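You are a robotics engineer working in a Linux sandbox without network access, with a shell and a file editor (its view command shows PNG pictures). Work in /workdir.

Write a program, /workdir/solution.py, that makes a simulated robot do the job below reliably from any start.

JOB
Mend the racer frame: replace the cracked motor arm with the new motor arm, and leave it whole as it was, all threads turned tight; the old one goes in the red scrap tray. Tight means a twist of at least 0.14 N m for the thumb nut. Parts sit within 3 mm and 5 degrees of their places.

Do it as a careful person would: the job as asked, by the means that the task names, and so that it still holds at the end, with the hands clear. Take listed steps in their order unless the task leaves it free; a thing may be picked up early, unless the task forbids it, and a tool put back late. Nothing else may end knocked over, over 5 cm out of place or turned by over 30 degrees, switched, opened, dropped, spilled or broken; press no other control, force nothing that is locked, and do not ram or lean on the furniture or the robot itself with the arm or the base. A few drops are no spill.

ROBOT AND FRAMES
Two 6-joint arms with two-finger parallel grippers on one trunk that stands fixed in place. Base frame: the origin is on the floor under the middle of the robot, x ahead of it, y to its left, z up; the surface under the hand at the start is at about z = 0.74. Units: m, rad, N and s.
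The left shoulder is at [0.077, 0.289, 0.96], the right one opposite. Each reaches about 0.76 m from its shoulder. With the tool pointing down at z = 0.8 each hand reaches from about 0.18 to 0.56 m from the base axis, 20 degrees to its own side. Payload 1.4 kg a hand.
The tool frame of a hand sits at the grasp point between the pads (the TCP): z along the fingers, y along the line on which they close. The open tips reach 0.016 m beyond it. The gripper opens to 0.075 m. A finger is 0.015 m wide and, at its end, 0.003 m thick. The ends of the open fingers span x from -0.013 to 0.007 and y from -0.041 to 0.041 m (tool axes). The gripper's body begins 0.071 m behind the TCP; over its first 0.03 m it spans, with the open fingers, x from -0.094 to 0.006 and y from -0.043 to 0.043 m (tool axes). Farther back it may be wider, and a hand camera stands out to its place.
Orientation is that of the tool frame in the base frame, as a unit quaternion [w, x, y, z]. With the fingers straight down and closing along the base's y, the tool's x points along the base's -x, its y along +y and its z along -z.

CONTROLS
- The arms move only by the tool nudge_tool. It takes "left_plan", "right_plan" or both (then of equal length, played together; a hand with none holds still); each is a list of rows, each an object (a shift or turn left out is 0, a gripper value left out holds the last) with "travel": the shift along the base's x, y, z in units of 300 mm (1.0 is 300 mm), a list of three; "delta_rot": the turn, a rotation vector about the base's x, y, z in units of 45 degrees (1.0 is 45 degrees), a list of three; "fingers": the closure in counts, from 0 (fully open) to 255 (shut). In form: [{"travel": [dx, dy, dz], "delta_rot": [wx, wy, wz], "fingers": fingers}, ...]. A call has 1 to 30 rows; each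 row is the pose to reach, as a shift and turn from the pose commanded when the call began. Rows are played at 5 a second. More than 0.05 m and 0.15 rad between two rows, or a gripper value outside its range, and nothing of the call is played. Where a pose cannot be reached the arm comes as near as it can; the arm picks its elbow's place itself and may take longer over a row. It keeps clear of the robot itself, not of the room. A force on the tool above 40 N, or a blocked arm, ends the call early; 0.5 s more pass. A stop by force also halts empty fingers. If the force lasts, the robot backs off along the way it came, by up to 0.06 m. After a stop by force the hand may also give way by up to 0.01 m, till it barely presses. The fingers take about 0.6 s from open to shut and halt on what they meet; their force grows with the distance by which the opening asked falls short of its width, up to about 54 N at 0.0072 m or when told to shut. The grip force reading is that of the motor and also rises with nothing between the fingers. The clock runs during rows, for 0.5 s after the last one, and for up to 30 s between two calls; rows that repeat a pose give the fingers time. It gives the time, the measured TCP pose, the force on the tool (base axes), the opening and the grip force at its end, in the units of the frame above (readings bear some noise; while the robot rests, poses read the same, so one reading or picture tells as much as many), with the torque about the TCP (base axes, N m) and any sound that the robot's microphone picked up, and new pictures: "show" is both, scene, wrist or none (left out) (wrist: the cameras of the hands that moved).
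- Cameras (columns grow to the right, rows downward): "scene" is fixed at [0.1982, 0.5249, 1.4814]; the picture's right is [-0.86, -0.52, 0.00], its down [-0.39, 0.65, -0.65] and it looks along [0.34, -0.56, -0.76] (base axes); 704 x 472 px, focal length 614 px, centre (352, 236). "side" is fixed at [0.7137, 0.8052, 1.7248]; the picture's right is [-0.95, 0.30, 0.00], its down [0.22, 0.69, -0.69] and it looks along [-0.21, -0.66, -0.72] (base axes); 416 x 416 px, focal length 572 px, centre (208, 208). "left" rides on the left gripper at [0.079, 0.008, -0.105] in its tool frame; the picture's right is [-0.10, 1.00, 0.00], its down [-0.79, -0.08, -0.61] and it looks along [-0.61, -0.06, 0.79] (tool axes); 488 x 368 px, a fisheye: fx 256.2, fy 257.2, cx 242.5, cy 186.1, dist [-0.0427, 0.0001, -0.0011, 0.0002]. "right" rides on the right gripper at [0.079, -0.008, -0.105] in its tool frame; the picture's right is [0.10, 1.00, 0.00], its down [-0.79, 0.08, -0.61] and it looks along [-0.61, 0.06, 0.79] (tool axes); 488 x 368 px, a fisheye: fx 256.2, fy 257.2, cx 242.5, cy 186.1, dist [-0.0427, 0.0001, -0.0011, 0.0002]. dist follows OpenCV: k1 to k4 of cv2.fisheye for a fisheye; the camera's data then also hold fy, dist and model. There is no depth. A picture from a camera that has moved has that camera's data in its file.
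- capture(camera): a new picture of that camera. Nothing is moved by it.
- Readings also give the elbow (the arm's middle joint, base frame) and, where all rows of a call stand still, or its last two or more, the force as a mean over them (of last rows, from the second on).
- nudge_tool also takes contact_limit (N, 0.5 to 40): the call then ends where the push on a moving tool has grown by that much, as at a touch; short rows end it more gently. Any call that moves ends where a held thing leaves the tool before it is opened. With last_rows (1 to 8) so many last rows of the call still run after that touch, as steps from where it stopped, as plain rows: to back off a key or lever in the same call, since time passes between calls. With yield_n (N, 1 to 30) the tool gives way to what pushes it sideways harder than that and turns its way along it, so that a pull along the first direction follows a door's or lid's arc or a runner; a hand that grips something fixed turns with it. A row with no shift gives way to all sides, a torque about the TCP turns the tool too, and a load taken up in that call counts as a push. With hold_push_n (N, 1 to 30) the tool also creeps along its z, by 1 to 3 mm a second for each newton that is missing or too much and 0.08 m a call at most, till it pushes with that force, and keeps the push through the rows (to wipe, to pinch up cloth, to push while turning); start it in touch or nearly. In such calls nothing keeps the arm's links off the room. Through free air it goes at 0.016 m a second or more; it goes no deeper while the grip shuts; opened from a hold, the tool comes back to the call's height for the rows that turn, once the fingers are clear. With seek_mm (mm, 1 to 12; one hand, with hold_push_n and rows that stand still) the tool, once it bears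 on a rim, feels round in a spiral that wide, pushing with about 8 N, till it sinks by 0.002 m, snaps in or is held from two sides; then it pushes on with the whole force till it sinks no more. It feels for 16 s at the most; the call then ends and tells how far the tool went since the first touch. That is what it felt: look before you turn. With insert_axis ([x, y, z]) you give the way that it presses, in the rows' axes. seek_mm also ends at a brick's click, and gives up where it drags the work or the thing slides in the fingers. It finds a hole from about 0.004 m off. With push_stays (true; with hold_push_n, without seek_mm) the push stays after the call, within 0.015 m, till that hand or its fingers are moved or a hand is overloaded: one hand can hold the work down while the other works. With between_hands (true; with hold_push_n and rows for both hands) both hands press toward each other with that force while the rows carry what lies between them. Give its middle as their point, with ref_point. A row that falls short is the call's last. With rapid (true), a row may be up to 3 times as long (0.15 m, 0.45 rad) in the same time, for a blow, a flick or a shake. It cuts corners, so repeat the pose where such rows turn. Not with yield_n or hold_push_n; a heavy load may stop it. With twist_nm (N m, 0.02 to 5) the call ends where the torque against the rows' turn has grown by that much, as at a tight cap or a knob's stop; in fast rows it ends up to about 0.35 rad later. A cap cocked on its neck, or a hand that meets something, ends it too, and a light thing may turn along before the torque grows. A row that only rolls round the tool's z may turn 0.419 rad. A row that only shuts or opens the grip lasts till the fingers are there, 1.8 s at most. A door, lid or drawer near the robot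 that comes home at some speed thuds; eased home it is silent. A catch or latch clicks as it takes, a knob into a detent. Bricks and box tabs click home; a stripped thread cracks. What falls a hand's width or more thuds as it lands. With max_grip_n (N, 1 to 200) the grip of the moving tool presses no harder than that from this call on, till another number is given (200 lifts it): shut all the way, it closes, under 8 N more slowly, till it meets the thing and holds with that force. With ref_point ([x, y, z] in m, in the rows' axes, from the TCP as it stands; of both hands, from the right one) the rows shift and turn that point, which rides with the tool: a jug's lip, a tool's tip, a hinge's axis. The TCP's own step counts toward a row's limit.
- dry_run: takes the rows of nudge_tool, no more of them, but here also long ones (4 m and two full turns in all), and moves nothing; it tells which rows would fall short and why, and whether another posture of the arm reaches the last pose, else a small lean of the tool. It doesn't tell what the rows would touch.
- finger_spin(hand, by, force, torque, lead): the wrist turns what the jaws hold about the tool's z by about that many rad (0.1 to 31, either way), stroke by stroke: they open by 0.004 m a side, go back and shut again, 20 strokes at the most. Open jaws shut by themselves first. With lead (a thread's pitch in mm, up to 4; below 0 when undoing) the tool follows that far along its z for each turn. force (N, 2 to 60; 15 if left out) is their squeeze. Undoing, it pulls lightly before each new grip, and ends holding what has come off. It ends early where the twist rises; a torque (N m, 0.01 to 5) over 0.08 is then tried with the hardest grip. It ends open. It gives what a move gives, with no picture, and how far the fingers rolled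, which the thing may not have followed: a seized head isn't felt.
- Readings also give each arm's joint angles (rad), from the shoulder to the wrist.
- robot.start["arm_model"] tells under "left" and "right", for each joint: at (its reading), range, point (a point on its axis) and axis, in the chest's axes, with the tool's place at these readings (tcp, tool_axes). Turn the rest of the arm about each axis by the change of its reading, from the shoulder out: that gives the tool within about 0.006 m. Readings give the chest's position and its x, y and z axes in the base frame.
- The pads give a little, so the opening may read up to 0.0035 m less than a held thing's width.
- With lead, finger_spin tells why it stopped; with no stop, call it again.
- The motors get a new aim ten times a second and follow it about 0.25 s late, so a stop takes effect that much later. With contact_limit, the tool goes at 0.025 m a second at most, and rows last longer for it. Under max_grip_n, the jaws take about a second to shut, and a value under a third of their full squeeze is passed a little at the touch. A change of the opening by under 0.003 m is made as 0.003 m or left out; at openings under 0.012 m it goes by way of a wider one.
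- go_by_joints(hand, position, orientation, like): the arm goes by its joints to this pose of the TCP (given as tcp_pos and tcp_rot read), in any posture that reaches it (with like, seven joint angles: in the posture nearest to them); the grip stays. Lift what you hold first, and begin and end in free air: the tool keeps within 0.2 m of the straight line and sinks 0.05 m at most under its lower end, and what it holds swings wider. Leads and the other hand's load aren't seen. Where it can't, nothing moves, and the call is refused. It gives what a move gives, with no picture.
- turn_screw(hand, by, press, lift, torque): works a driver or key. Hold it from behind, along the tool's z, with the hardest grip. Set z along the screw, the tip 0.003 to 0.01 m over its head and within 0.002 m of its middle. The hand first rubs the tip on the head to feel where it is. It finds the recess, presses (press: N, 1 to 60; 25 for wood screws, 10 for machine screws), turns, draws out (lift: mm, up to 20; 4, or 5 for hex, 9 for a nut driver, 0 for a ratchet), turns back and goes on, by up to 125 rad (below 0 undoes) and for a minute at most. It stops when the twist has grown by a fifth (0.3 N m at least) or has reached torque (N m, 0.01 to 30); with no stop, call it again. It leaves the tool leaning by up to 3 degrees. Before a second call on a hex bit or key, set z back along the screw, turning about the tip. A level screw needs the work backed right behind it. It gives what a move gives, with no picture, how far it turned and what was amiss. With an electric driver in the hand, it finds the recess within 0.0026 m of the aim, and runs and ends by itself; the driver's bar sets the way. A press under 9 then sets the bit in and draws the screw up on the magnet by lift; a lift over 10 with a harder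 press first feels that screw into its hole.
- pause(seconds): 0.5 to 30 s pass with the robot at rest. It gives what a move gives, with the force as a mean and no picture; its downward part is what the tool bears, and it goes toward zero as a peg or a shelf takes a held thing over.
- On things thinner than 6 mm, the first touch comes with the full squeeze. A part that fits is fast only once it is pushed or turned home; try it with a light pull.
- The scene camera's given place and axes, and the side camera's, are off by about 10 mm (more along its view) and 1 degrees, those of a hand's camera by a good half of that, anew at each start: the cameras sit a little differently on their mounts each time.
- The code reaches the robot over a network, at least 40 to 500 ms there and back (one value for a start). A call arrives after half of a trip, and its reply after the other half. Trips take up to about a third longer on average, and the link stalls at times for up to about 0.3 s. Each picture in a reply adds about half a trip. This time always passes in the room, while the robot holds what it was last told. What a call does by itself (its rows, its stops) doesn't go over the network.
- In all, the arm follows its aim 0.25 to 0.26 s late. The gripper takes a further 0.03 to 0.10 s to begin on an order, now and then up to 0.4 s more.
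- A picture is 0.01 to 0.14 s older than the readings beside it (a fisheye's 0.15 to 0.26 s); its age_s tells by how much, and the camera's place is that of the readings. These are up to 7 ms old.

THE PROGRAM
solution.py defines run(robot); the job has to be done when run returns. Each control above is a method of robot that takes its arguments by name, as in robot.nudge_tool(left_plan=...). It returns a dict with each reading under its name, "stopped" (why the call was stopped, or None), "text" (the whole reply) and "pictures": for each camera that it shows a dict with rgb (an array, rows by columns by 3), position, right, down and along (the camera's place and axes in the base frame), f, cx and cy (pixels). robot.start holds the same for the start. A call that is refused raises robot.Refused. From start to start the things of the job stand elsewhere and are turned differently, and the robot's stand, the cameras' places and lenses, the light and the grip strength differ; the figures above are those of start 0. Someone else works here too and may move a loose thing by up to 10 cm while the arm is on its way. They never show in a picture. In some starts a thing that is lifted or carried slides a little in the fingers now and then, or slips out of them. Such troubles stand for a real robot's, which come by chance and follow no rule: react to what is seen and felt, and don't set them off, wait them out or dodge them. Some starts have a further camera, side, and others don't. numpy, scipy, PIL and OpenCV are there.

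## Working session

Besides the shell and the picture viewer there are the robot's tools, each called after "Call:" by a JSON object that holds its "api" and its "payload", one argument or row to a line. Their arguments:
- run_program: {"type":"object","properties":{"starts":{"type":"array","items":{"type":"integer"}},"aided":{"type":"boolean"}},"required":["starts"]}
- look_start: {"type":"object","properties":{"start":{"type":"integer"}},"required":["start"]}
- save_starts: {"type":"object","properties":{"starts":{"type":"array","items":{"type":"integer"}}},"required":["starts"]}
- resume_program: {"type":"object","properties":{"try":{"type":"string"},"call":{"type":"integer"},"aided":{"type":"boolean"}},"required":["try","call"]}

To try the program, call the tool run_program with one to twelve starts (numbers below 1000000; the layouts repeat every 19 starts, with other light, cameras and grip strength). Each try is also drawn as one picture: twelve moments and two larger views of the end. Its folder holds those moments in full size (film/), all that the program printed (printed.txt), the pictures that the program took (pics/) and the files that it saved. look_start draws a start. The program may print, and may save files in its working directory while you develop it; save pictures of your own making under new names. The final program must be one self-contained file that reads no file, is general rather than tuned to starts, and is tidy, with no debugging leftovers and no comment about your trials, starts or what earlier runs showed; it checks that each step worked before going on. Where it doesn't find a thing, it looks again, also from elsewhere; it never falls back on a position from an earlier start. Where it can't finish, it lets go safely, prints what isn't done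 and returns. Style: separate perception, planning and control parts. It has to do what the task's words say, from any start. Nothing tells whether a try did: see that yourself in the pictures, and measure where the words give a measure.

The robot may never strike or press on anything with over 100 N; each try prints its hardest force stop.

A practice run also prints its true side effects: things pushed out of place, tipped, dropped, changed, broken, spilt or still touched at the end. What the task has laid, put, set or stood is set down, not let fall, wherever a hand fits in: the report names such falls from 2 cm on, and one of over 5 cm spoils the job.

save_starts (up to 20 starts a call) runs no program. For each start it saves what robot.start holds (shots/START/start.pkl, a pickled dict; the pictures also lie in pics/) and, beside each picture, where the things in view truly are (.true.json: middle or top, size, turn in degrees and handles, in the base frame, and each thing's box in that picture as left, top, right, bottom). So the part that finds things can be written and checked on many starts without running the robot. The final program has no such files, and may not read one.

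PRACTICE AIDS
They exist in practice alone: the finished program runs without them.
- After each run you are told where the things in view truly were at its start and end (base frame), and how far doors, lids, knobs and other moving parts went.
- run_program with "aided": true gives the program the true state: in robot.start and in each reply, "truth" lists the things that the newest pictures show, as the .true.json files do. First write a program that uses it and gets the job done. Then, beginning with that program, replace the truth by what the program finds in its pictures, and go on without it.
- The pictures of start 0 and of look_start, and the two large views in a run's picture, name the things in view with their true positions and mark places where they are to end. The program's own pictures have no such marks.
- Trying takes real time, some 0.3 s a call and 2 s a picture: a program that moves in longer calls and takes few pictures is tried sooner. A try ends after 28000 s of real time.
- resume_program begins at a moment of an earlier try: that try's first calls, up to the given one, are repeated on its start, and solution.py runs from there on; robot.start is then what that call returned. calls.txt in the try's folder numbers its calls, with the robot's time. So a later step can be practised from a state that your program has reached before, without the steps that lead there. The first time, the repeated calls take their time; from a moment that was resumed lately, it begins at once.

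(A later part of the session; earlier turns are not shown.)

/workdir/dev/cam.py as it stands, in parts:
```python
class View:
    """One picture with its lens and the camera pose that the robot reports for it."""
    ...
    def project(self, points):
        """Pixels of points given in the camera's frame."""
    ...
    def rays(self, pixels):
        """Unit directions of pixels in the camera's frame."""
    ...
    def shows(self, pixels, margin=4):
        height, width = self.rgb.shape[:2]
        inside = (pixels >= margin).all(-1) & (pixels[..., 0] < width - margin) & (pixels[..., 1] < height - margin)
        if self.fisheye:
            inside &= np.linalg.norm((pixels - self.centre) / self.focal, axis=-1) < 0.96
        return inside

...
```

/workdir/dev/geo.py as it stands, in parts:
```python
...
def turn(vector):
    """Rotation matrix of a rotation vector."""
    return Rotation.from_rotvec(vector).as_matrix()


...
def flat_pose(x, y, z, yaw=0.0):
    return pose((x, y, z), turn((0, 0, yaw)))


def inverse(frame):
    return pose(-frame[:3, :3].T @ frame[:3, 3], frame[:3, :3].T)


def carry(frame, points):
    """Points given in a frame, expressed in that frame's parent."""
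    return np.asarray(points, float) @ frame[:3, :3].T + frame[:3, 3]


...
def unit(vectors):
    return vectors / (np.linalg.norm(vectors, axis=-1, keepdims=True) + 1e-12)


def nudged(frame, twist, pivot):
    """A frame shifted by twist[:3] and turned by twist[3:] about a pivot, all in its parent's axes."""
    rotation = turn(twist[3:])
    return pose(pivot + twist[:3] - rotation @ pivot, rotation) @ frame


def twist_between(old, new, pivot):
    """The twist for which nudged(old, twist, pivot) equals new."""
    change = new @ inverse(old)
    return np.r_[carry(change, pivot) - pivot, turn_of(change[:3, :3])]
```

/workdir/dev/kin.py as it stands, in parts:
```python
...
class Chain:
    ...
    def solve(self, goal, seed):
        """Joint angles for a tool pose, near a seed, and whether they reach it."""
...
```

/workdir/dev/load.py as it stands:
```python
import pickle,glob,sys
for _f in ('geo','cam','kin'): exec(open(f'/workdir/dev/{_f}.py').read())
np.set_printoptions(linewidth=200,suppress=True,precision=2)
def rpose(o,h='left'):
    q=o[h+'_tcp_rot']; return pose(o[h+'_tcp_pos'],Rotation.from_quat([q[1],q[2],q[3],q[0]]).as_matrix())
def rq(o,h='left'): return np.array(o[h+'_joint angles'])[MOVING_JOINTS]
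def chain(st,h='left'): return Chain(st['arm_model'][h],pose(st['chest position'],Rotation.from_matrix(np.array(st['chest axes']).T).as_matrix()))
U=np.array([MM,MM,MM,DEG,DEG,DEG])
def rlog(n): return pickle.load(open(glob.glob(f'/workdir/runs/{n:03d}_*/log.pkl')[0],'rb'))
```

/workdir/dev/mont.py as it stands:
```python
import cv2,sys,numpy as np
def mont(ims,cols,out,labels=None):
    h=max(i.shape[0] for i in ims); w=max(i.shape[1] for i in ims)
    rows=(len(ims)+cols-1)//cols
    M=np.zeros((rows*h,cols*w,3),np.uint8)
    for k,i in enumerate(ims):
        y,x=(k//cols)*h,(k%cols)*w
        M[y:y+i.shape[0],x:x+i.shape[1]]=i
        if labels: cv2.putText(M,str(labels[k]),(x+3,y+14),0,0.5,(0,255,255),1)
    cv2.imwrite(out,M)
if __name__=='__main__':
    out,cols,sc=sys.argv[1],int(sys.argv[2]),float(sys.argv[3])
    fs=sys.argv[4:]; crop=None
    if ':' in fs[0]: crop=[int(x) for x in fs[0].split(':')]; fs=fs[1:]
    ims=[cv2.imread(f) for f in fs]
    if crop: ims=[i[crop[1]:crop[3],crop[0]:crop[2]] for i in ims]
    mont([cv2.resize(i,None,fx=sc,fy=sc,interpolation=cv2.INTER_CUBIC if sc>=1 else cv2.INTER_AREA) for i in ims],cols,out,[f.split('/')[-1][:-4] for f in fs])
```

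```bash
cd /workdir; cat > dev/track.py <<'EOF'
# Typical look of each material: log brightness, log blue over red, log green over the other two.
LOOKS = {"table": (4.85, 0.31, 0.0), "metal": (5.0, 0.0, 0.0), "dark": (3.9, 0.0, 0.0),
         "green": (4.5, -0.55, 0.8), "purple": (4.15, 0.65, -0.7), "red": (4.65, -1.2, -0.6)}
MATERIALS = list(LOOKS) + ["unknown"]
LOOK_TABLE = np.array(list(LOOKS.values()))
LOOK_SPREAD = np.array([0.45, 0.12, 0.12])
EDGE_STEP = 2 * MM


def look_of(rgb):
    """Brightness and two hue measures, on log scales so that shade and colour cast become offsets."""
    red, green, blue = np.moveaxis(np.log(rgb + 8.0), -1, 0)
    return np.stack([np.log(rgb.mean(-1) + 8.0), blue - red, green - (red + blue) / 2], -1)


class Solid:
    """A convex piece of a part's model, with sample points along its sharp edges."""

    def __init__(self, corners, material, lines=()):
        corners = np.asarray(corners, float)
        self.planes = np.unique(ConvexHull(corners).equations.round(9), axis=0)
        self.middle = (corners.min(0) + corners.max(0)) / 2
        self.radius = np.linalg.norm(corners - self.middle, axis=1).max()
        self.material = MATERIALS.index(material)
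        points, tangents = [np.empty((0, 3))], [np.empty((0, 3))]
        for start, end in lines:
            count = max(1, round(np.linalg.norm(end - start) / EDGE_STEP))
            points.append(start + ((np.arange(count) + 0.5) / count)[:, None] * (end - start))
            tangents.append(np.tile(unit(end - start), (count, 1)))
        self.points, self.tangents = np.vstack(points), np.vstack(tangents)

    def edges(self, eye):
        return self.points, self.tangents

    def depth(self, eye, rays):
        """How far each ray from the eye runs before it enters the solid; infinite where it misses."""
        out = np.full(len(rays), np.inf)
        offset = self.middle - eye
        along = rays @ offset
        near = np.flatnonzero((offset @ offset - along ** 2 < self.radius ** 2) & (along > -self.radius))
        if len(near):
            slope = rays[near] @ self.planes[:, :3].T + 1e-12
            crossing = -(self.planes[:, :3] @ eye + self.planes[:, 3]) / slope
            enter = np.where(slope < 0, crossing, -np.inf).max(1)
            leave = np.where(slope > 0, crossing, np.inf).min(1)
            out[near] = np.where((enter < leave) & (enter > 0), enter, np.inf)
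        return out


class Block(Solid):
    """An upright box, given by its spans in millimetres and a turn about z."""

    def __init__(self, xs, ys, zs, material, yaw=0.0, edged=True):
        ring = [(xs[0], ys[0]), (xs[1], ys[0]), (xs[1], ys[1]), (xs[0], ys[1])]
        low, high = (np.array([(x, y, z) for x, y in ring]) * MM @ turn((0, 0, yaw)).T for z in zs)
        lines = [(rim[i - 1], rim[i]) for rim in (low, high) for i in range(4)] + list(zip(low, high))
        super().__init__(np.vstack([low, high]), material, lines if edged else ())


class Drum(Solid):
    """An upright cylinder, given in millimetres."""

    def __init__(self, x, y, radius, zs, material, edged=True):
        self.axis, self.rim, self.zs, self.edged = np.array([x, y, 0]) * MM, radius * MM, np.array(zs) * MM, edged
        super().__init__(np.vstack([self._circle(z, 20, 1.006)[0] for z in self.zs]), material)
        if edged:
            count = max(10, round(2 * math.pi * self.rim / EDGE_STEP * 1.5))
            self.points, self.tangents = map(np.vstack, zip(*[self._circle(z, count) for z in self.zs]))

    def _circle(self, z, count, scale=1.0):
        angles = np.arange(count) * 2 * math.pi / count
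        spokes = np.column_stack([np.cos(angles), np.sin(angles), np.zeros(count)])
        return self.axis + (0, 0, z) + spokes * self.rim * scale, np.cross((0, 0, 1), spokes)

    def edges(self, eye):
        offset = (eye - self.axis)[:2]
        count = round((self.zs[1] - self.zs[0]) / EDGE_STEP * 1.5)
        if not self.edged or not count or np.linalg.norm(offset) < 1.5 * self.rim:
            return self.points, self.tangents
        half = math.acos(self.rim / np.linalg.norm(offset))
        heights = self.zs[0] + (np.arange(count) + 0.5) / count * (self.zs[1] - self.zs[0])
        outline = [self.axis + (self.rim * math.cos(angle), self.rim * math.sin(angle), z)
                   for angle in math.atan2(offset[1], offset[0]) + np.array([-half, half]) for z in heights]
        return np.vstack([self.points, outline]), np.vstack([self.tangents, np.tile((0, 0, 1), (2 * count, 1))])


def first_hits(bodies, rays):
    """Depth, material and body number of what each camera ray meets first. Bodies are (solids, pose) pairs."""
    depth = np.full(len(rays), np.inf)
    material = np.full(len(rays), MATERIALS.index("unknown"))
    owner = np.full(len(rays), -1)
    for number, (solids, frame) in enumerate(bodies):
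        eye, local = inverse(frame)[:3, 3], rays @ frame[:3, :3]
        for solid in solids:
            reach = solid.depth(eye, local)
            nearer = reach < depth
            depth[nearer], material[nearer], owner[nearer] = reach[nearer], solid.material, number
    return depth, material, owner


class Outline:
    """The edges of a body that a picture should show, each with the change of look expected across it."""

    def __init__(self, view, solids, frame, others):
        eye = inverse(frame)[:3, 3]
        edges = [solid.edges(eye) for solid in solids]
        points, tangents = (np.vstack(part) for part in zip(*edges))
        own = np.concatenate([np.full(len(e[0]), solid.material) for e, solid in zip(edges, solids)])
        seen = carry(frame, points)
        pixels = view.project(seen)
        keep = view.shows(pixels, 7) & (seen[:, 2] > 0)
        points, tangents, own, seen, pixels = (a[keep] for a in (points, tangents, own, seen, pixels))
        along = unit(view.project(carry(frame, points + 1e-4 * tangents)) - pixels)
        normals = along[:, ::-1] * (1, -1)
        probes = pixels + normals * np.array([0, -0.8, 0.8, -2.2, 2.2])[:, None, None]
        hits = first_hits([(solids, frame)] + list(others), view.rays(probes.reshape(-1, 2)))
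        depth, material, _ = (hit.reshape(5, -1) for hit in hits)
        keep = ((depth[0] > np.linalg.norm(seen, axis=1) - 0.7 * MM) & (material[1] != material[2])
                & (material[1] == material[3]) & (material[2] == material[4])
                & ((material[1] == own) | (material[2] == own)) & (material[1:].max(0) < len(LOOKS)))
        self.view, self.points, self.normals = view, points[keep], normals[keep]
        self.sides = material[1:3, keep].T
        change = LOOK_TABLE[self.sides[:, 1]] - LOOK_TABLE[self.sides[:, 0]]
        weights = change / LOOK_SPREAD ** 2
        self.weights = weights / (weights * change).sum(1, keepdims=True)

    def pixels(self, frame):
        return self.view.project(carry(frame, self.points))

    def _colours(self, pixels):
        shape = pixels.shape[:-1]
        maps = pixels.reshape(len(pixels), -1, 2).astype(np.float32)
        return cv2.remap(self.view.rgb, maps, None, cv2.INTER_LINEAR, borderMode=cv2.BORDER_REPLICATE).reshape(*shape, 3)

    def support(self, pixels):
        """How well the picture shows each edge at trial pixels of the shape (edges, trials, 2), from 0 to 1."""
        step = 1.8 * self.normals[:, None]
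        change = look_of(self._colours(pixels + step)) - look_of(self._colours(pixels - step))
        return np.clip(np.einsum("etc,ec->et", change, self.weights) / 0.6, 0, 1) * self.view.shows(pixels)

    def match(self, frame, reach):
        """The picture's edge near each model edge, within a reach in pixels, and how clear it is."""
        pixels, rows = self.pixels(frame), np.arange(len(self.points))[:, None]
        steps = np.arange(-reach - 3.5, reach + 3.6, 0.5)
        line = pixels[:, None] + steps[:, None] * self.normals[:, None]
        aside = self.normals[:, None, ::-1] * (1, -1)
        colours = sum(self._colours(line + shift * aside) for shift in (-0.8, 0, 0.8)) / 3
        contrast = np.einsum("etc,ec->et", look_of(colours), self.weights)
        rise = (contrast[:, 6:] - contrast[:, :-6])[:, 4:-4]
        score = np.sqrt(np.clip(rise, 0, 1.5)) * np.exp(-0.5 * (steps[7:-7] / (1.3 * reach)) ** 2)
        best = score.argmax(1)[:, None]
        around = colours[rows, best + 7 + np.arange(-5, 6)]
        slope = np.einsum("etc,ec->et", np.diff(around, axis=1), unit(around[:, 8] - around[:, 2]))
        slope = np.maximum(slope - 0.35 * slope.max(1, keepdims=True), 0)
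        offset = steps[best[:, 0] + 7] + slope @ np.arange(-2.25, 2.3, 0.5) / (slope.sum(1) + 1e-9)
        clarity = np.clip((rise[rows, best][:, 0] - 0.15) / 0.35, 0, 1)
        return pixels + offset[:, None] * self.normals, clarity

    def gaps(self, frame, found):
        return ((self.pixels(frame) - found) * self.normals).sum(1)


class Fit:
    """A body's pose in the camera's frame, refined on the picture's edges.

    The guess is trusted according to a covariance of twists about a pivot (in the camera's frame)."""

    def __init__(self, view, solids, guess, pivot, covariance, others=lambda frame: ()):
        self.view, self.solids, self.guess, self.pivot, self.others = view, solids, guess, pivot, others
        self.trust = np.linalg.inv(covariance)
        self.frame, self.covariance = guess, covariance
        self.share, self.count = 0.0, 0

    def outline(self):
        return Outline(self.view, self.solids, self.frame, self.others(self.frame))

    def search(self, twists):
        """Jump to whichever of these twists the picture supports best."""
        outline = self.outline()
        if len(outline.points) > 5:
            seen = carry(self.frame, outline.points) - self.pivot
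            moved = np.einsum("tij,ej->eti", turn(twists[:, 3:]), seen) + self.pivot + twists[:, :3]
            support = outline.support(self.view.project(moved)).mean(0)
            support -= 0.003 * np.einsum("ti,ij,tj->t", twists, self.trust, twists)
            self.frame = nudged(self.frame, twists[support.argmax()], self.pivot)
        return self

    def refine(self, reaches=(6, 4, 2.5, 1.5)):
        for reach in reaches:
            outline = self.outline()
            if len(outline.points) < 6:
                self.share, self.count = 0.0, 0
                return self
            found, clarity = outline.match(self.frame, reach)
            for _ in range(4):
                gaps = outline.gaps(self.frame, found)
                jacobian = np.column_stack([outline.gaps(nudged(self.frame, twist, self.pivot), found) - gaps
                                            for twist in np.eye(6) * 1e-6]) / 1e-6
                weights = clarity / (1 + (gaps / (0.3 * reach)) ** 2) / EDGE_NOISE ** 2
                self.covariance = np.linalg.inv(jacobian.T @ (jacobian * weights[:, None]) + self.trust)
                pull = jacobian.T @ (weights * gaps) + self.trust @ twist_between(self.guess, self.frame, self.pivot)
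                self.frame = nudged(self.frame, -self.covariance @ pull, self.pivot)
        agree = (np.abs(outline.gaps(self.frame, found)) < 0.9) & (clarity > 0.3)
        self.share, self.count = float(agree.mean()), int(agree.sum())
        return self


EDGE_NOISE = 0.8
EOF
cat > dev/models0.py <<'EOF'
P=dict(jig=100.,jz=4.,mr=112.,bell=14.,b0=33.,b1=46.,disc=15.,aw=8.,a0=23.,a1=29.,root=12.,post=14.,pl=65.,pw=22.,p1=33.,nr=11.,n1=49.,nh=2.7,n0=38.,bw=22.,bl=65.,b_0=19.,tab=50.,tw=10.,slot=5.,sl=10.,sz=49.,sw=.7,bolt=86.,br=5.,bz=7.6,kx=16.,ky=16.)
def arm_solids(P,tape=False):
    # arm frame: origin at frame centre, on the arm's underside; x towards the motor
    a=P['a1']-P['a0']; m=P['mr']; z=P['a0']
    s=[Block((P['root'],m),(-P['aw'],P['aw']),(0,a),'dark'),Drum(m,0,P['disc'],(0,a),'dark'),Drum(m,0,P['bell']-1,(a,P['b0']-z),'dark',False),
       Drum(m,0,P['bell'],(P['b0']-z,P['b1']-z),'purple'),Drum(m,0,P['bell']-2.2,(P['b1']-z,P['b1']-z+1),'unknown',False),Drum(m,0,3,(P['b1']-z,35),'unknown',False)]
    if tape: s.append(Block((48,90),(-9,9),(-1,a+1),'unknown',edged=False))
    return s
def jig_solids(P):
    s=[Block((-P['jig'],P['jig']),(-P['jig'],P['jig']),(0,P['jz']),'metal'),Block((-P['bl'],P['bl']),(-P['bw'],P['bw']),(P['b_0'],P['a0']),'dark'),
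       Block((-36,36),(-27,27),(P['jz'],P['b_0']),'unknown',edged=False)]
    for k in range(4):
        a=(45+90*k)*DEG
        s+=[Drum(P['mr']*math.cos(a),P['mr']*math.sin(a),P['post']+.5,(P['jz'],P['a0']),'unknown',False),Block((0,P['tab']),(-P['tw'],P['tw']),(P['b_0'],P['a0']),'dark',a)]
    return s
def plate_solids(P):
    s=[Block((-P['pl'],P['pl']),(-P['pw'],P['pw']),(P['a1'],P['p1']),'green'),Block((-P['kx'],P['kx']),(-P['ky'],P['ky']),(P['p1'],P['sz']),'green',edged=False)]
    return s
def nut_solids(P,x):
    return [Drum(x,0,P['nr'],(P['n0'],P['n1']),'metal'),Drum(x,0,P['nr']-2,(P['p1'],P['n0']),'unknown',False),Drum(x,0,P['nh'],(P['n1']-.1,P['n1']+.05),'dark')]
class Moved(Solid):
    def __init__(s,o,f):
        s.o=o; s.f=f; s.i=inverse(f); s.material=o.material
    def edges(s,eye):
        p,t=s.o.edges(carry(s.i,eye)); return carry(s.f,p),t@s.f[:3,:3].T
    def depth(s,eye,rays): return s.o.depth(carry(s.i,eye),rays@s.f[:3,:3])
def whole(P):
    s=jig_solids(P)+plate_solids(P)+nut_solids(P,-52)+nut_solids(P,52)
    for k in range(4):
        s+=[Moved(o,flat_pose(0,0,P['a0']*MM,(45+90*k)*DEG)) for o in arm_solids(P,k==2)]
    return s
TABLE=[Block((-400,400),(-500,500),(-20,0),'table',edged=False)]
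def hand_solids(w):
    w=w/MM/2; out=[Block((-96,12),(-75,75),(-110,-66),'unknown',edged=False)]
    for sg in (-1,1):
        c=[(x,sg*(w+y),z) for x,y,z in [(3,-1.5,18),(3,4,18),(-12,-1.5,18),(-12,4,18),(8,-1.5,-70),(8,36,-70),(8,36,-50),(-80,-1.5,-70),(-80,20,-70),(-80,-1.5,-55)]]
        out.append(Solid(np.array(c)*MM,'unknown'))
    return out
def draw(view,outs,sc=2):
    im=cv2.resize(view.rgb[:,:,::-1].astype(np.uint8),None,fx=sc,fy=sc,interpolation=cv2.INTER_CUBIC)
    for ol,fr in outs:
        if not len(ol.points): continue
        f,cl=ol.match(fr,1.5); g=ol.gaps(fr,f)
        for p,gg,c in zip(ol.pixels(fr),g,cl):
            col=(0,255,255) if abs(gg)<.9 and c>.3 else (0,0,255)
            x,y=np.round((p+.5)*sc-.5).astype(int); im[max(y,0):y+1+(sc>1),max(x,0):x+1+(sc>1)]=col
    return im
def spread(R,mm,deg):
    B=np.kron(np.eye(2),R); return B@np.diag((np.r_[np.broadcast_to(mm,3)*MM,np.broadcast_to(deg,3)*DEG])**2)@B.T
def fit_jig(o,J,solids,h='left',corr=None):
    v=View(o['pictures'][h]); tool=inverse(v.reported)@rpose(o,h)
    hand=[(hand_solids(o[h+'_grip_width']),tool)]
    f=Fit(v,solids,inverse(v.reported)@J,tool[:3,3],spread(np.eye(3),8,4),lambda fr:hand+[(TABLE,fr)])
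    g=np.arange(-16,16.1,1.6)*MM
    f.search(np.array([(x,y,0,0,0,r) for x in g for y in g for r in (-2*DEG,0,2*DEG)]))
    return f.refine((10,8,6,4,2.5,1.5)),tool
EOF
cat > dev/t3.py <<'EOF'
exec(open('/workdir/dev/load.py').read()); exec(open('/workdir/dev/track.py').read()); exec(open('/workdir/dev/models0.py').read())
import time; from mont import mont
log=rlog(2); J=flat_pose(0.48,0.15,0.74); S=whole(P); ims=[]
pics=[o for n,k,o in log[1:] if 'left' in o.get('pictures',{})][:10]
for o in pics:
    t=time.time(); f,tool=fit_jig(o,J,S)
    true=J@inverse(f.frame)@tool; r=rpose(o)
    print(round(time.time()-t,2),round(f.share,2),f.count,twist_between(r,true,r[:3,3])/U,np.sqrt(np.diag(f.covariance))/U)
    ims.append(draw(f.view,[(f.outline(),f.frame)])[:560,120:860])
mont([ims[i] for i in (2,5,6,9)],2,'/workdir/v/m.png')
EOF
cd dev; python3 t3.py
```

```text
0.65 0.88 902 [-7.51  3.32  4.84  1.25  2.36  1.51] [0.33 0.26 0.18 0.09 0.11 0.06]
0.52 0.79 789 [-9.06  3.32  5.2   1.63  2.63  1.58] [0.21 0.16 0.15 0.08 0.11 0.06]
0.48 0.81 750 [-7.56  1.45  3.96  1.46  2.12  1.16] [0.11 0.1  0.11 0.07 0.07 0.04]
0.48 0.81 744 [-5.67  0.99  5.15  1.33  1.65  1.16] [0.11 0.1  0.11 0.07 0.07 0.04]
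0.52 0.72 613 [-9.75  3.04  5.11  1.87  2.81  1.56] [0.15 0.11 0.18 0.07 0.12 0.06]
0.56 0.84 820 [-5.22 -2.68  2.86  0.88  3.33  1.28] [0.15 0.15 0.12 0.07 0.09 0.06]
0.44 0.8 638 [ 1.92 -5.39 -0.66 -0.16  3.31  1.09] [0.16 0.1  0.11 0.07 0.07 0.05]
0.49 0.84 839 [-7.47 10.59  1.95  1.36  1.89  1.6 ] [0.11 0.12 0.11 0.07 0.06 0.04]
0.45 0.87 729 [-1.64 17.26  0.61  0.77  1.44  1.78] [0.16 0.1  0.11 0.06 0.08 0.05]
0.33 0.85 541 [-10.08   1.28  -5.52   0.92   2.7    1.22] [0.08 0.09 0.15 0.09 0.06 0.05]
```

View /workdir/v/m.png

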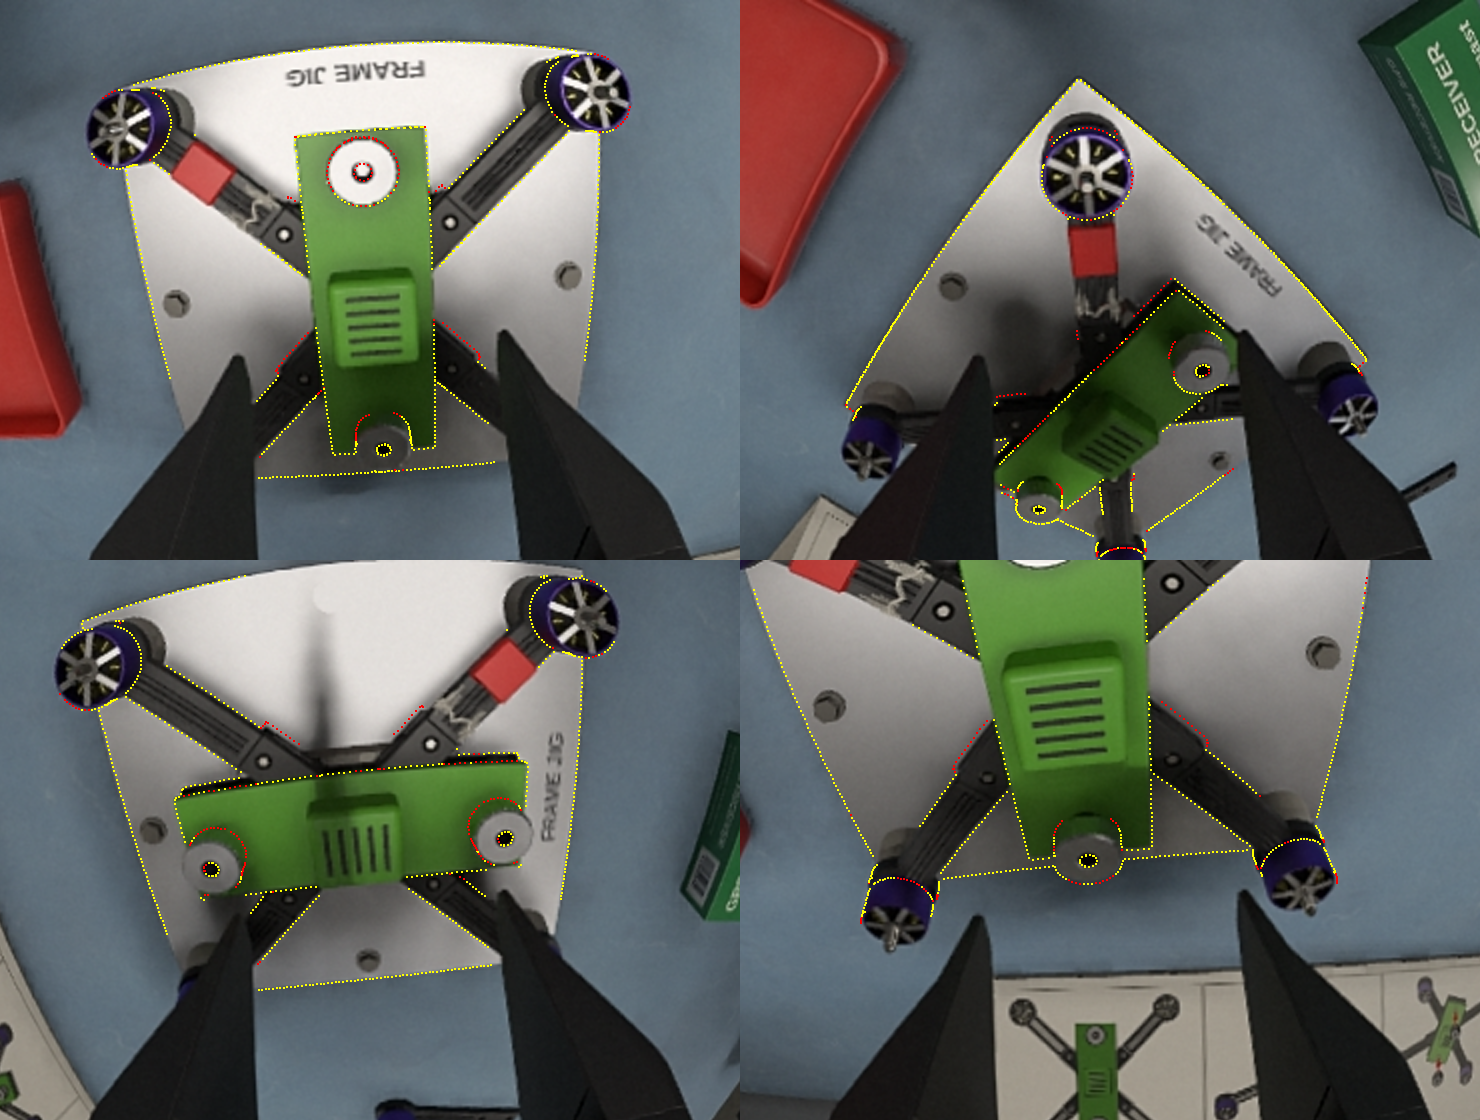

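```bash
cd /workdir/dev; cat > t4.py <<'EOF'
exec(open('/workdir/dev/load.py').read()); exec(open('/workdir/dev/track.py').read()); exec(open('/workdir/dev/models0.py').read())
log=rlog(3); st=log[0][2]; ch=chain(st); J=flat_pose(0.48,0.15,0.74); P['tw']=8; S=whole(P)
for i,(n,k,o) in enumerate(log[1:]):
    if i<14 or 'left' not in o.get('pictures',{}): continue
    if i>50 and i%2: continue
    f,tool=fit_jig(o,J,S)
    true=J@inverse(f.frame)@tool; r=rpose(o)
    q,ok=ch.solve(r,rq(o)); qt,ok=ch.solve(true,rq(o))
    print(i,np.round(twist_between(r,true,r[:3,3])/U,1),np.round((q-rq(log[15][2]))*1000),np.round((qt-q)*1000))
EOF
python3 t4.py
cat > t5.py <<'EOF'
exec(open('/workdir/dev/load.py').read())
from mont import mont
log=rlog(3); ims=[]
for h in ('right','left'):
    ps=[o for n,k,o in log[1:15] if h in o.get('pictures',{})][:6]
    for o in (ps[0],ps[3],ps[5]):
        im=o['pictures'][h]['rgb'][150:368,90:420,::-1]
        ims.append(cv2.resize((255*(im/255.)**0.55).astype(np.uint8),None,fx=1.6,fy=1.6,interpolation=cv2.INTER_CUBIC))
mont(ims,3,'/workdir/v/m.png')
EOF
python3 t5.py
```

```text
14 [-1.1 -5.1  5.8  2.3 -0.7 -0.1] [ 1. -1.  0.  0.  1.  2.] [ 30.  -2. -23.  31.  46.  21.]
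18 [-1.5 -5.6  5.6  2.2 -0.7 -0.1] [ -1.   7. -12.   7.  -0.  -2.] [ 31.  -3. -19.  27.  44.  21.]
19 [-1.7 -6.9  5.8  2.2 -0.7 -0.2] [ -3.  12. -22.  10.  -0.  -2.] [ 34.  -3. -22.  29.  45.  23.]
20 [-1.7 -6.2  5.9  2.2 -0.7 -0.2] [ -0.  21. -35.  17.   1.  -2.] [ 32.  -3. -21.  29.  44.  21.]
21 [-1.8 -6.4  6.   2.1 -0.6 -0.2] [ -2.  24. -44.  21.   2.  -5.] [ 31.  -3. -22.  30.  41.  21.]
22 [-2.  -6.6  6.   2.1 -0.5 -0.2] [ -3.  24. -44.  21.   2.  -6.] [ 32.  -2. -23.  32.  41.  21.]
23 [-1.6 -6.2  6.   2.2 -0.5 -0.2] [ -1.  23. -43.  20.   2.  -4.] [ 31.  -1. -26.  34.  42.  21.]
24 [-1.1 -5.9  5.6  2.3 -0.6 -0.2] [ -0.  23. -31.  19.   0.  -5.] [ 31.  -0. -25.  31.  44.  20.]
25 [-1.2 -5.9  5.4  2.4 -0.6 -0.2] [ -0.  23. -22.  21.   0.  -7.] [ 32.   1. -25.  32.  46.  22.]
26 [-1.4 -5.3  5.   2.3 -0.6 -0.2] [  1.  22. -11.  19.   1.  -5.] [ 30.  -1. -20.  28.  44.  21.]
27 [-0.9 -5.1  5.1  2.4 -0.7 -0.2] [ 2. 20. -2. 19.  3. -5.] [ 30.  -1. -22.  28.  46.  21.]
28 [-0.9 -5.1  5.1  2.5 -0.7 -0.2] [ 3. 10.  9. 18.  3. -4.] [ 32.  -0. -23.  29.  49.  23.]
29 [-1.  -5.2  4.9  2.4 -0.7 -0.2] [ 6.  6. 20. 13.  2. -5.] [ 31.  -0. -21.  28.  47.  22.]
30 [-1.2 -5.3  4.9  2.4 -0.8 -0.2] [ 5.  6. 20. 13.  2. -5.] [ 32.  -2. -19.  26.  47.  22.]
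31 [-1.5 -5.5  4.9  2.4 -0.8 -0.3] [ 5.  7. 19. 14.  2. -6.] [ 32.  -3. -17.  25.  47.  22.]
32 [-1.3 -6.   5.7  2.3 -0.7 -0.3] [ 4.  6.  9. 12.  3. -4.] [ 32.  -3. -21.  29.  45.  21.]
33 [-1.4 -6.1  5.6  2.2 -0.8 -0.3] [ 2.  6. -0. 12.  2. -4.] [ 32.  -3. -19.  26.  45.  20.]
34 [-1.9 -7.   5.5  2.3 -0.8 -0.4] [ 0.  6.  0. 12.  2. -6.] [ 35.  -4. -19.  26.  45.  21.]
35 [-1.8 -6.9  5.6  2.2 -0.7 -0.5] [-2.  6. -1. 13.  1. -9.] [ 34.  -2. -21.  29.  43.  20.]
36 [-2.  -7.4  5.6  2.3 -0.7 -0.4] [ -6.   6.  -1.  12.   1. -13.] [ 36.  -2. -21.  29.  46.  23.]
37 [-1.9 -7.5  5.4  2.4 -0.7 -0.4] [-11.   6.  -1.  12.   2. -17.] [ 37.  -2. -22.  29.  48.  24.]
38 [-1.8 -7.2  5.5  2.4 -0.7 -0.4] [-10.   6.  -1.  12.   2. -17.] [ 36.  -1. -22.  29.  48.  23.]
39 [-1.1 -5.8  5.5  2.4 -0.7 -0.2] [ -6.   6.  -2.  13.   2. -17.] [ 32.  -1. -23.  30.  47.  21.]
40 [-1.1 -5.2  5.6  2.4 -0.8 -0.2] [ -4.   7.  -4.  15.   2. -15.] [ 31.  -3. -20.  27.  47.  21.]
41 [-0.9 -4.9  5.8  2.3 -0.7 -0.1] [ -2.   7.  -8.  14.   2. -13.] [ 29.  -3. -22.  29.  46.  20.]
42 [-1.1 -5.   5.6  2.3 -0.8 -0.2] [  3.   6.  -6.  11.   2. -10.] [ 30.  -3. -20.  27.  46.  20.]
43 [-1.  -5.   5.8  2.3 -0.7 -0.2] [ 5.  5. -6. 10.  1. -6.] [ 30.  -2. -22.  29.  46.  20.]
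44 [-1.  -5.1  5.8  2.3 -0.7 -0.2] [ 11.   9. -16.  15.   3.   0.] [ 29.  -2. -23.  30.  45.  20.]
45 [-1.1 -5.1  5.6  2.2 -0.8 -0.2] [ 15.  11. -23.  17.   2.   3.] [ 29.  -3. -20.  27.  43.  19.]
46 [-1.3 -5.5  5.5  2.2 -0.8 -0.2] [ 14.  11. -24.  17.   2.   3.] [ 30.  -3. -20.  26.  43.  19.]
47 [-1.8 -6.9  5.3  2.2 -0.8 -0.4] [ 10.  12. -24.  16.   2.   2.] [ 34.  -2. -20.  26.  45.  20.]
48 [-1.8 -6.8  5.5  2.1 -0.7 -0.4] [  9.  12. -24.  17.   2.   2.] [ 33.  -3. -19.  26.  43.  19.]
49 [-2.1 -7.1  5.5  2.1 -0.7 -0.4] [  8.  12. -23.  16.   1.  -1.] [ 34.  -3. -20.  27.  43.  19.]
50 [-2.1 -7.1  5.4  2.2 -0.8 -0.5] [  8.  11. -23.  16.   2.   1.] [ 35.  -4. -18.  25.  44.  19.]
52 [-1.8 -7.4  5.4  2.2 -0.6 -0.4] [  7.   9. -20.  22.   1.  -2.] [ 35.  -0. -24.  30.  44.  21.]
54 [-1.9 -7.   5.4  2.2 -0.7 -0.5] [  7.  10. -22.  29.   1.  -0.] [ 35.  -1. -22.  28.  44.  20.]
56 [-2.  -6.9  5.6  2.2 -0.7 -0.5] [  6.  10. -21.  28.   1.  -1.] [ 34.  -4. -19.  27.  43.  19.]
58 [-1.4 -7.1  6.1  2.1 -0.8 -0.5] [  6.  10. -16.  20.   2.  -1.] [ 34.  -3. -23.  29.  43.  19.]
60 [-2.  -7.   6.2  2.1 -0.6 -0.5] [  6.  12. -12.  10.   4.  -1.] [ 33.  -3. -22.  30.  42.  19.]
62 [-2.  -7.1  5.9  2.1 -0.7 -0.5] [ 6. 11. -8.  2.  3. -2.] [ 34.  -3. -21.  29.  43.  19.]
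64 [-2.1 -6.9  5.8  2.1 -0.7 -0.4] [ 5. 11. -8.  2.  3. -0.] [ 34.  -4. -19.  27.  42.  19.]
66 [-0.9 -5.2  5.6  2.2 -0.7 -0.2] [ 12.  12. -21.  28.  37.  -1.] [ 29.   0. -24.  30.  43.  20.]
68 [-0.8 -5.9  5.8  2.2 -0.8 -0.3] [ 38.  36. -64.  76. 100.  10.] [ 30.   2. -26.  31.  43.  21.]
70 [-1.7 -6.9  5.1  2.3 -0.8 -0.5] [ 22.  35. -37.  47.  54.   5.] [ 35.  -0. -21.  28.  45.  21.]
72 [-2.5 -6.4  4.1  2.6 -0.3 -0.4] [ -5.  16.   1.   2. -17. -12.] [ 35.   4. -26.  35.  47.  21.]
74 [-1.8 -6.2  4.9  2.5 -0.8 -0.3] [-33.  -2.  38. -38. -87. -20.] [ 35.  -5. -16.  24.  51.  21.]
76 [-1.6 -5.   4.8  2.4 -0.7 -0.1] [-15.   1.  16. -11. -37. -21.] [ 31.  -3. -17.  26.  47.  21.]
78 [-0.6 -5.7  5.5  2.5 -0.6 -0.3] [ -3.  23. -44.  53.  -7. -13.] [ 32.   3. -29.  33.  47.  21.]
80 [-1.6 -7.4  6.7  2.6 -0.6 -0.5] [  -6.   91. -153.  164.  -17.  -15.] [ 36.   3. -33.  40.  47.  24.]
82 [-0.9 -5.5  4.9  2.3 -0.6 -0.3] [ -2.  59. -68.  79.  -9. -15.] [ 30.   2. -25.  30.  44.  21.]
84 [-1.4 -5.   5.1  2.4 -0.7 -0.1] [  4.   7.  16. -10.  10. -12.] [ 31.  -2. -19.  27.  47.  21.]
86 [-1.7 -5.3  5.1  2.4 -0.7  0.1] [  13.  -45.  104. -116.   37.   -5.] [ 32.  -2. -19.  29.  49.  23.]
88 [-1.6 -5.9  5.6  2.4 -0.8 -0.2] [ 10. -29.  44. -48.  30.  -5.] [ 33.  -4. -19.  27.  49.  21.]
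90 [-1.6 -6.9  5.8  2.2 -0.7 -0.5] [ 8.  5. -9. 14. 16. 22.] [ 34.  -2. -23.  29.  44.  19.]
92 [-1.6 -7.2  5.8  2.2 -0.8 -0.5] [  5.   6. -10.  14.  16.  85.] [ 35.  -3. -22.  28.  44.  19.]
94 [-1.6 -7.2  5.4  2.4 -0.8 -0.3] [  6.   6. -12.  16.  17.  32.] [ 36.  -0. -23.  30.  47.  23.]
96 [-1.7 -6.6  5.7  2.4 -0.8 -0.2] [  7.   5.  -9.  14.   9. -35.] [ 35.  -3. -21.  28.  48.  24.]
98 [-2.  -6.2  5.5  2.4 -0.9 -0.3] [   7.    5.  -10.   13.   -3. -100.] [ 35.  -4. -17.  25.  49.  23.]
100 [-2.1 -6.5  5.4  2.3 -0.8 -0.4] [  7.   7. -12.  16.  -1. -48.] [ 34.  -4. -17.  25.  45.  20.]
```

View /workdir/v/m.png

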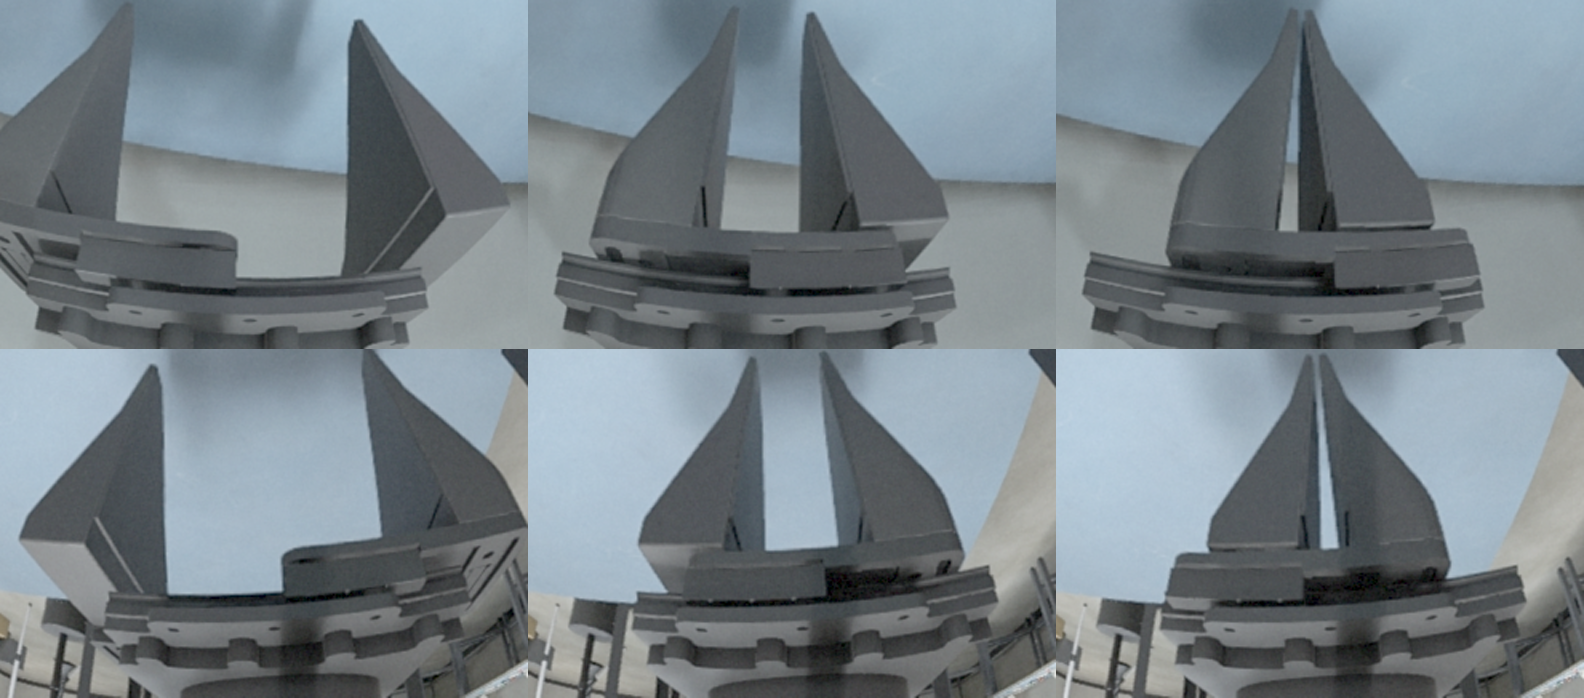

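```bash
cd /workdir/dev; cat > t6.py <<'EOF'
exec(open('/workdir/dev/load.py').read())
log=rlog(3); out={}
for h in ('right','left'):
    ps=[o for n,k,o in log[1:15] if h in o.get('pictures',{})][:6]
    v=View(ps[0]['pictures'][h]); tool=inverse(v.reported)@rpose(ps[0],h); c=inverse(tool)[:3,3]
    print(h,'cam in tool',c/MM,[o[h+'_grip_width'] for o in ps])
    # rows: planes through camera containing tool y; param by z where the plane crosses x=0
    for z0 in list(np.arange(22,8,-1))+list(np.arange(8,-45,-4)):
        d=np.array([0,c[1],z0*MM])-c; rho=np.linalg.norm(d); d/=rho
        s=np.arange(-0.75,0.65,0.0005) if h=='left' else np.arange(-0.65,0.75,0.0005)
        E=[]
        for o in ps:
            v=View(o['pictures'][h]); w=o[h+'_grip_width']
            px=v.project((d+s[:,None]*np.array([0,1,0]))@tool[:3,:3].T).astype(np.float32)
            col=cv2.remap(v.rgb,px[None],None,cv2.INTER_CUBIC)[0]; b=col[:,2]
            row=[]
            for sg in (-1,1):
                s0=(sg*(w/2+0.001+max(0,(16-z0))*0.0001)-c[1])/rho
                i=np.argmin(abs(s-s0)); 
                lo=max(0,i-30); i=lo+np.argmin(cv2.GaussianBlur(b[lo:i+30].reshape(-1,1),(1,9),0))
                e=[]
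                for dr in (-sg,sg):
                    j=i
                    while 0<j<len(s)-30 and b[j]<b[i]+32: j+=dr
                    seg=np.arange(j-14,j+15).clip(1,len(s)-2); g=np.maximum((b[seg+1]-b[seg-1])*dr,0); g=np.maximum(g-.35*g.max(),0)
                    e.append((g*s[seg]).sum()/(g.sum()+1e-9) if b[i]<70 and abs(j-i)<700 and b[np.clip(j+dr*25,0,len(s)-1)]>75 else np.nan)
                row+=e
            E.append(row)
        E=np.array(E); W=np.array([o[h+'_grip_width'] for o in ps]); txt=''
        for k,sg in enumerate((-1,-1,1,1)):
            ok=np.isfinite(E[:,k])
            if k in (0,2): ok[5]=False
            if ok.sum()<4: txt+='        ---          |'; continue
            a,b=np.polyfit(W[ok]/2*sg,E[ok,k],1); r=1/a; p=c+d*r; y=b*r+c[1]; res=np.abs(np.polyval([a,b],W[ok]/2*sg)-E[ok,k]).max()*r
            txt+='%6.1f %5.1f %5.1f %3.1f|'%(p[0]/MM,y/MM,p[2]/MM,res/MM)
        print('%4d'%z0,txt)
EOF
python3 t6.py 2>/dev/null
```

```text
right cam in tool [  78.5    -7.39 -104.76] [0.0749, 0.0559, 0.0369, 0.0221, 0.0099, 0.0021]
  22  446.0 -48.3 -698.2 -33.8| -60.2 -55.9 119.1 2.9|        ---          |  10.8   3.3   4.5 0.1|
  21  526.9 -63.3 -823.1 -41.1| -71.3 -59.8 135.3 6.0|        ---          |  10.0   3.8   5.0 0.1|
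  20  650.4 -77.8 -1013.7 -60.1| -73.8 -61.3 137.3 6.2|   5.7  -0.1  11.0 0.2|  10.6   3.7   3.1 0.1|
  19  485.2 -50.0 -745.9 -45.3| -75.2 -61.3 137.5 5.4|   5.2  -0.1  10.8 0.1|  11.1   3.7   1.5 0.1|
  18  820.4 -107.0 -1264.9 -78.7| -89.7 -68.0 158.3 5.9|   4.6  -0.1  10.8 0.1|  10.2   4.1   2.0 0.1|
  17  950.6 -128.3 -1457.4 -85.8| -92.0 -68.2 159.8 3.3|   4.2  -0.1  10.5 0.1|  10.7   4.2   0.5 0.1|
  16  865.4 -110.9 -1315.3 -78.8|-103.1 -71.5 174.6 3.8|   3.5  -0.0  10.7 0.1|  10.8   4.2  -0.6 0.1|
  15  857.4 -107.0 -1293.0 -82.2|-108.3 -73.3 180.2 3.3|   2.7   0.1  10.9 0.1|  10.9   4.5  -1.6 0.1|
  14 -4095.1 691.7 6209.3 448.4|-106.5 -71.6 175.2 3.7|   2.0   0.1  10.9 0.2|  10.6   4.7  -2.1 0.0|
  13 -550.1 119.1 838.2 70.0|-146.5 -86.6 232.8 3.4|   1.6  -0.1  10.6 0.2|  10.5   4.8  -2.7 0.0|
  12 -2009.7 361.5 3001.2 208.6|-158.7 -90.8 248.1 5.1|   1.0  -0.1  10.5 0.1|  10.8   4.9  -4.1 0.1|
  11 1309.5 -180.3 -1920.0 -124.9|-164.2 -91.2 253.2 7.9|   0.4  -0.1  10.4 0.2|  10.9   5.0  -5.1 0.1|
  10  922.5 -120.1 -1338.6 -77.3|-179.6 -96.4 272.6 7.4|  -0.2  -0.1  10.2 0.2|  10.9   5.2  -5.9 0.1|
   9  936.0 -114.7 -1347.4 -68.7|-169.5 -90.7 254.7 8.1|  -0.6  -0.1   9.9 0.1|  10.7   5.4  -6.6 0.2|
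   8 1024.6 -126.9 -1463.7 -75.4|-152.2 -82.7 226.7 7.8|  -0.9  -0.1   9.3 0.1|  10.6   5.6  -7.3 0.1|
   4 2154.0 -293.9 -2980.2 -196.2|-134.7 -71.9 190.7 11.0|  -2.9   0.0   8.1 0.1|  10.5   6.3 -10.6 0.0|
   0  846.0 -91.5 -1128.9 -63.8| -76.3 -46.2 101.8 7.0|  -4.9   0.2   6.5 0.1|  10.5   7.1 -13.9 0.1|
  -4  -58.8  13.9  71.5 34.5| -51.7 -34.7  62.4 9.0|  -6.5   0.2   4.3 0.1|  10.7   7.8 -17.8 0.0|
  -8   -8.6  -0.0   2.6 0.3|  -4.8 -15.2  -2.1 5.9|  -7.5  -0.1   1.3 0.2|  11.0   9.1 -21.6 0.1|
 -12  -10.0  -0.0  -0.2 0.1|   9.1 -10.6 -22.7 0.1|  -9.7  -0.1  -0.6 0.1|  11.3  10.4 -25.4 0.1|
 -16  -12.8  -0.1  -1.5 0.3|   9.2 -12.0 -26.4 0.1| -11.6  -0.1  -2.9 0.1|  11.0  12.1 -28.5 0.1|
 -20  -14.4   0.1  -4.5 0.1|   9.2 -13.5 -29.9 0.1| -13.9   0.1  -5.0 0.1|  11.2  13.5 -32.0 0.1|
 -24  -17.7  -0.2  -5.8 0.2|   9.3 -14.8 -33.6 0.1| -16.3   0.4  -7.2 0.1|  11.5  14.8 -35.8 0.1|
 -28  -18.8  -0.2  -9.6 0.1|   9.0 -16.4 -36.8 0.1| -18.9   0.6  -9.5 0.1|  11.4  16.3 -39.1 0.1|
 -32  -21.6  -0.4 -12.0 0.3|   9.1 -17.8 -40.5 0.1| -21.1   0.9 -12.4 0.2|  11.5  17.7 -42.6 0.1|
 -36  -23.7  -0.4 -15.3 0.1|   9.2 -19.2 -44.1 0.1| -23.4   1.1 -15.5 0.2|  11.4  19.3 -45.9 0.1|
 -40  -26.6  -0.6 -18.1 0.1|        ---          | -26.2   1.4 -18.3 0.1|  11.3  20.9 -49.3 0.1|
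 -44         ---          | -30.6 -48.9 -20.3 4.2| -29.4   1.7 -21.3 0.1|  11.3  22.3 -52.7 0.1|
left cam in tool [  78.31    7.51 -104.99] [0.0749, 0.0559, 0.0369, 0.0221, 0.0099, 0.0021]
  22   40.6  22.8 -43.8 7.3|   3.7   1.3  16.0 0.3|        ---          |        ---          |
  21   27.0  16.0 -22.4 6.9|  -3.1  -2.1  26.0 3.7|        ---          |        ---          |
  20   -0.3   5.4  20.6 0.1|  -0.0  -0.9  20.1 2.3|        ---          |        ---          |
  19   -1.5   5.3  21.5 0.3|   4.3   1.0  12.2 0.4|        ---          |        ---          |
  18   -2.4   5.2  21.7 0.3|   4.7   1.0  10.6 0.0|        ---          |        ---          |
  17   -3.0   5.2  21.6 0.3|   4.9   0.9   9.4 0.1|        ---          |        ---          |
  16   -3.2   5.3  21.0 0.3|   4.9   0.8   8.4 0.1|        ---          |        ---          |
  15   -3.8   5.3  20.9 0.2|   5.0   0.6   7.4 0.1|        ---          |        ---          |
  14   -4.5   5.4  20.9 0.1|   4.6   0.3   7.1 0.0|        ---          |        ---          |
  13   -5.2   5.4  20.8 0.1|   4.8   0.2   5.8 0.2|        ---          |        ---          |
  12   -6.0   5.3  21.0 0.1|   4.7   0.0   4.9 0.1|        ---          |        ---          |
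  11   -6.0   5.5  19.9 0.2|   4.8  -0.2   3.9 0.1|        ---          |        ---          |
  10   -6.4   5.5  19.3 0.2|   4.8  -0.3   2.9 0.1|        ---          |        ---          |
   9   -6.8   5.5  18.9 0.3|   4.8  -0.5   2.0 0.1|        ---          |        ---          |
   8   -7.1   5.6  18.2 0.2|   4.6  -0.7   1.4 0.0|        ---          |        ---          |
   4   -8.7   5.6  16.2 0.1|   4.8  -1.3  -2.7 0.1|        ---          |        ---          |
   0  -10.9   5.5  14.6 0.1|   4.7  -2.1  -6.3 0.1|        ---          |  20.4   5.9 -27.4 2.4|
  -4  -12.8   5.5  12.5 0.2|   4.9  -3.4 -10.3 0.1| -12.0   5.5  11.5 0.2|  19.7   7.9 -29.4 3.3|
  -8  -14.8   5.5  10.4 0.2|   5.0  -4.9 -14.2 0.1| -14.7   5.8  10.2 0.1|  21.4   8.3 -34.5 3.7|
 -12  -17.1   5.5   8.3 0.2|   4.6  -6.7 -17.4 0.1| -16.4   5.7   7.5 0.2|  22.6   8.8 -38.8 4.1|
 -16  -19.3   5.5   5.9 0.1|   5.0  -8.1 -21.7 0.1| -19.0   5.9   5.6 0.2|  20.0  11.7 -38.7 7.0|
 -20  -21.4   5.4   3.2 0.1|   4.9  -9.6 -25.4 0.1| -20.5   5.9   2.3 0.1|  21.1  12.3 -43.0 7.6|
 -24  -23.8   5.2   0.6 0.1|   4.8 -11.3 -28.9 0.1| -23.4   6.2   0.2 0.1|  22.3  12.9 -47.1 8.2|
 -28  -26.5   5.0  -1.9 0.1|   5.3 -12.6 -33.2 0.1| -25.7   6.3  -2.8 0.1|   5.8  24.1 -33.7 0.1|
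 -32  -29.5   4.7  -4.5 0.0|   5.3 -14.2 -36.9 0.1| -28.2   6.4  -5.7 0.2|   5.8  25.6 -37.4 0.1|
 -36  -31.7   4.6  -8.1 0.1|   5.1 -15.9 -40.5 0.1| -31.1   6.7  -8.6 0.1|   5.7  27.3 -41.0 0.1|
 -40  -34.2   4.6 -11.6 0.1|   5.4 -17.2 -44.5 0.1| -34.5   7.0 -11.4 0.1|   5.3  28.7 -44.4 0.1|
 -44  -36.7   4.5 -15.4 0.1|   5.3 -18.9 -48.1 0.1| -36.9   7.1 -15.2 0.1|   4.5  29.9 -47.5 0.1|
```

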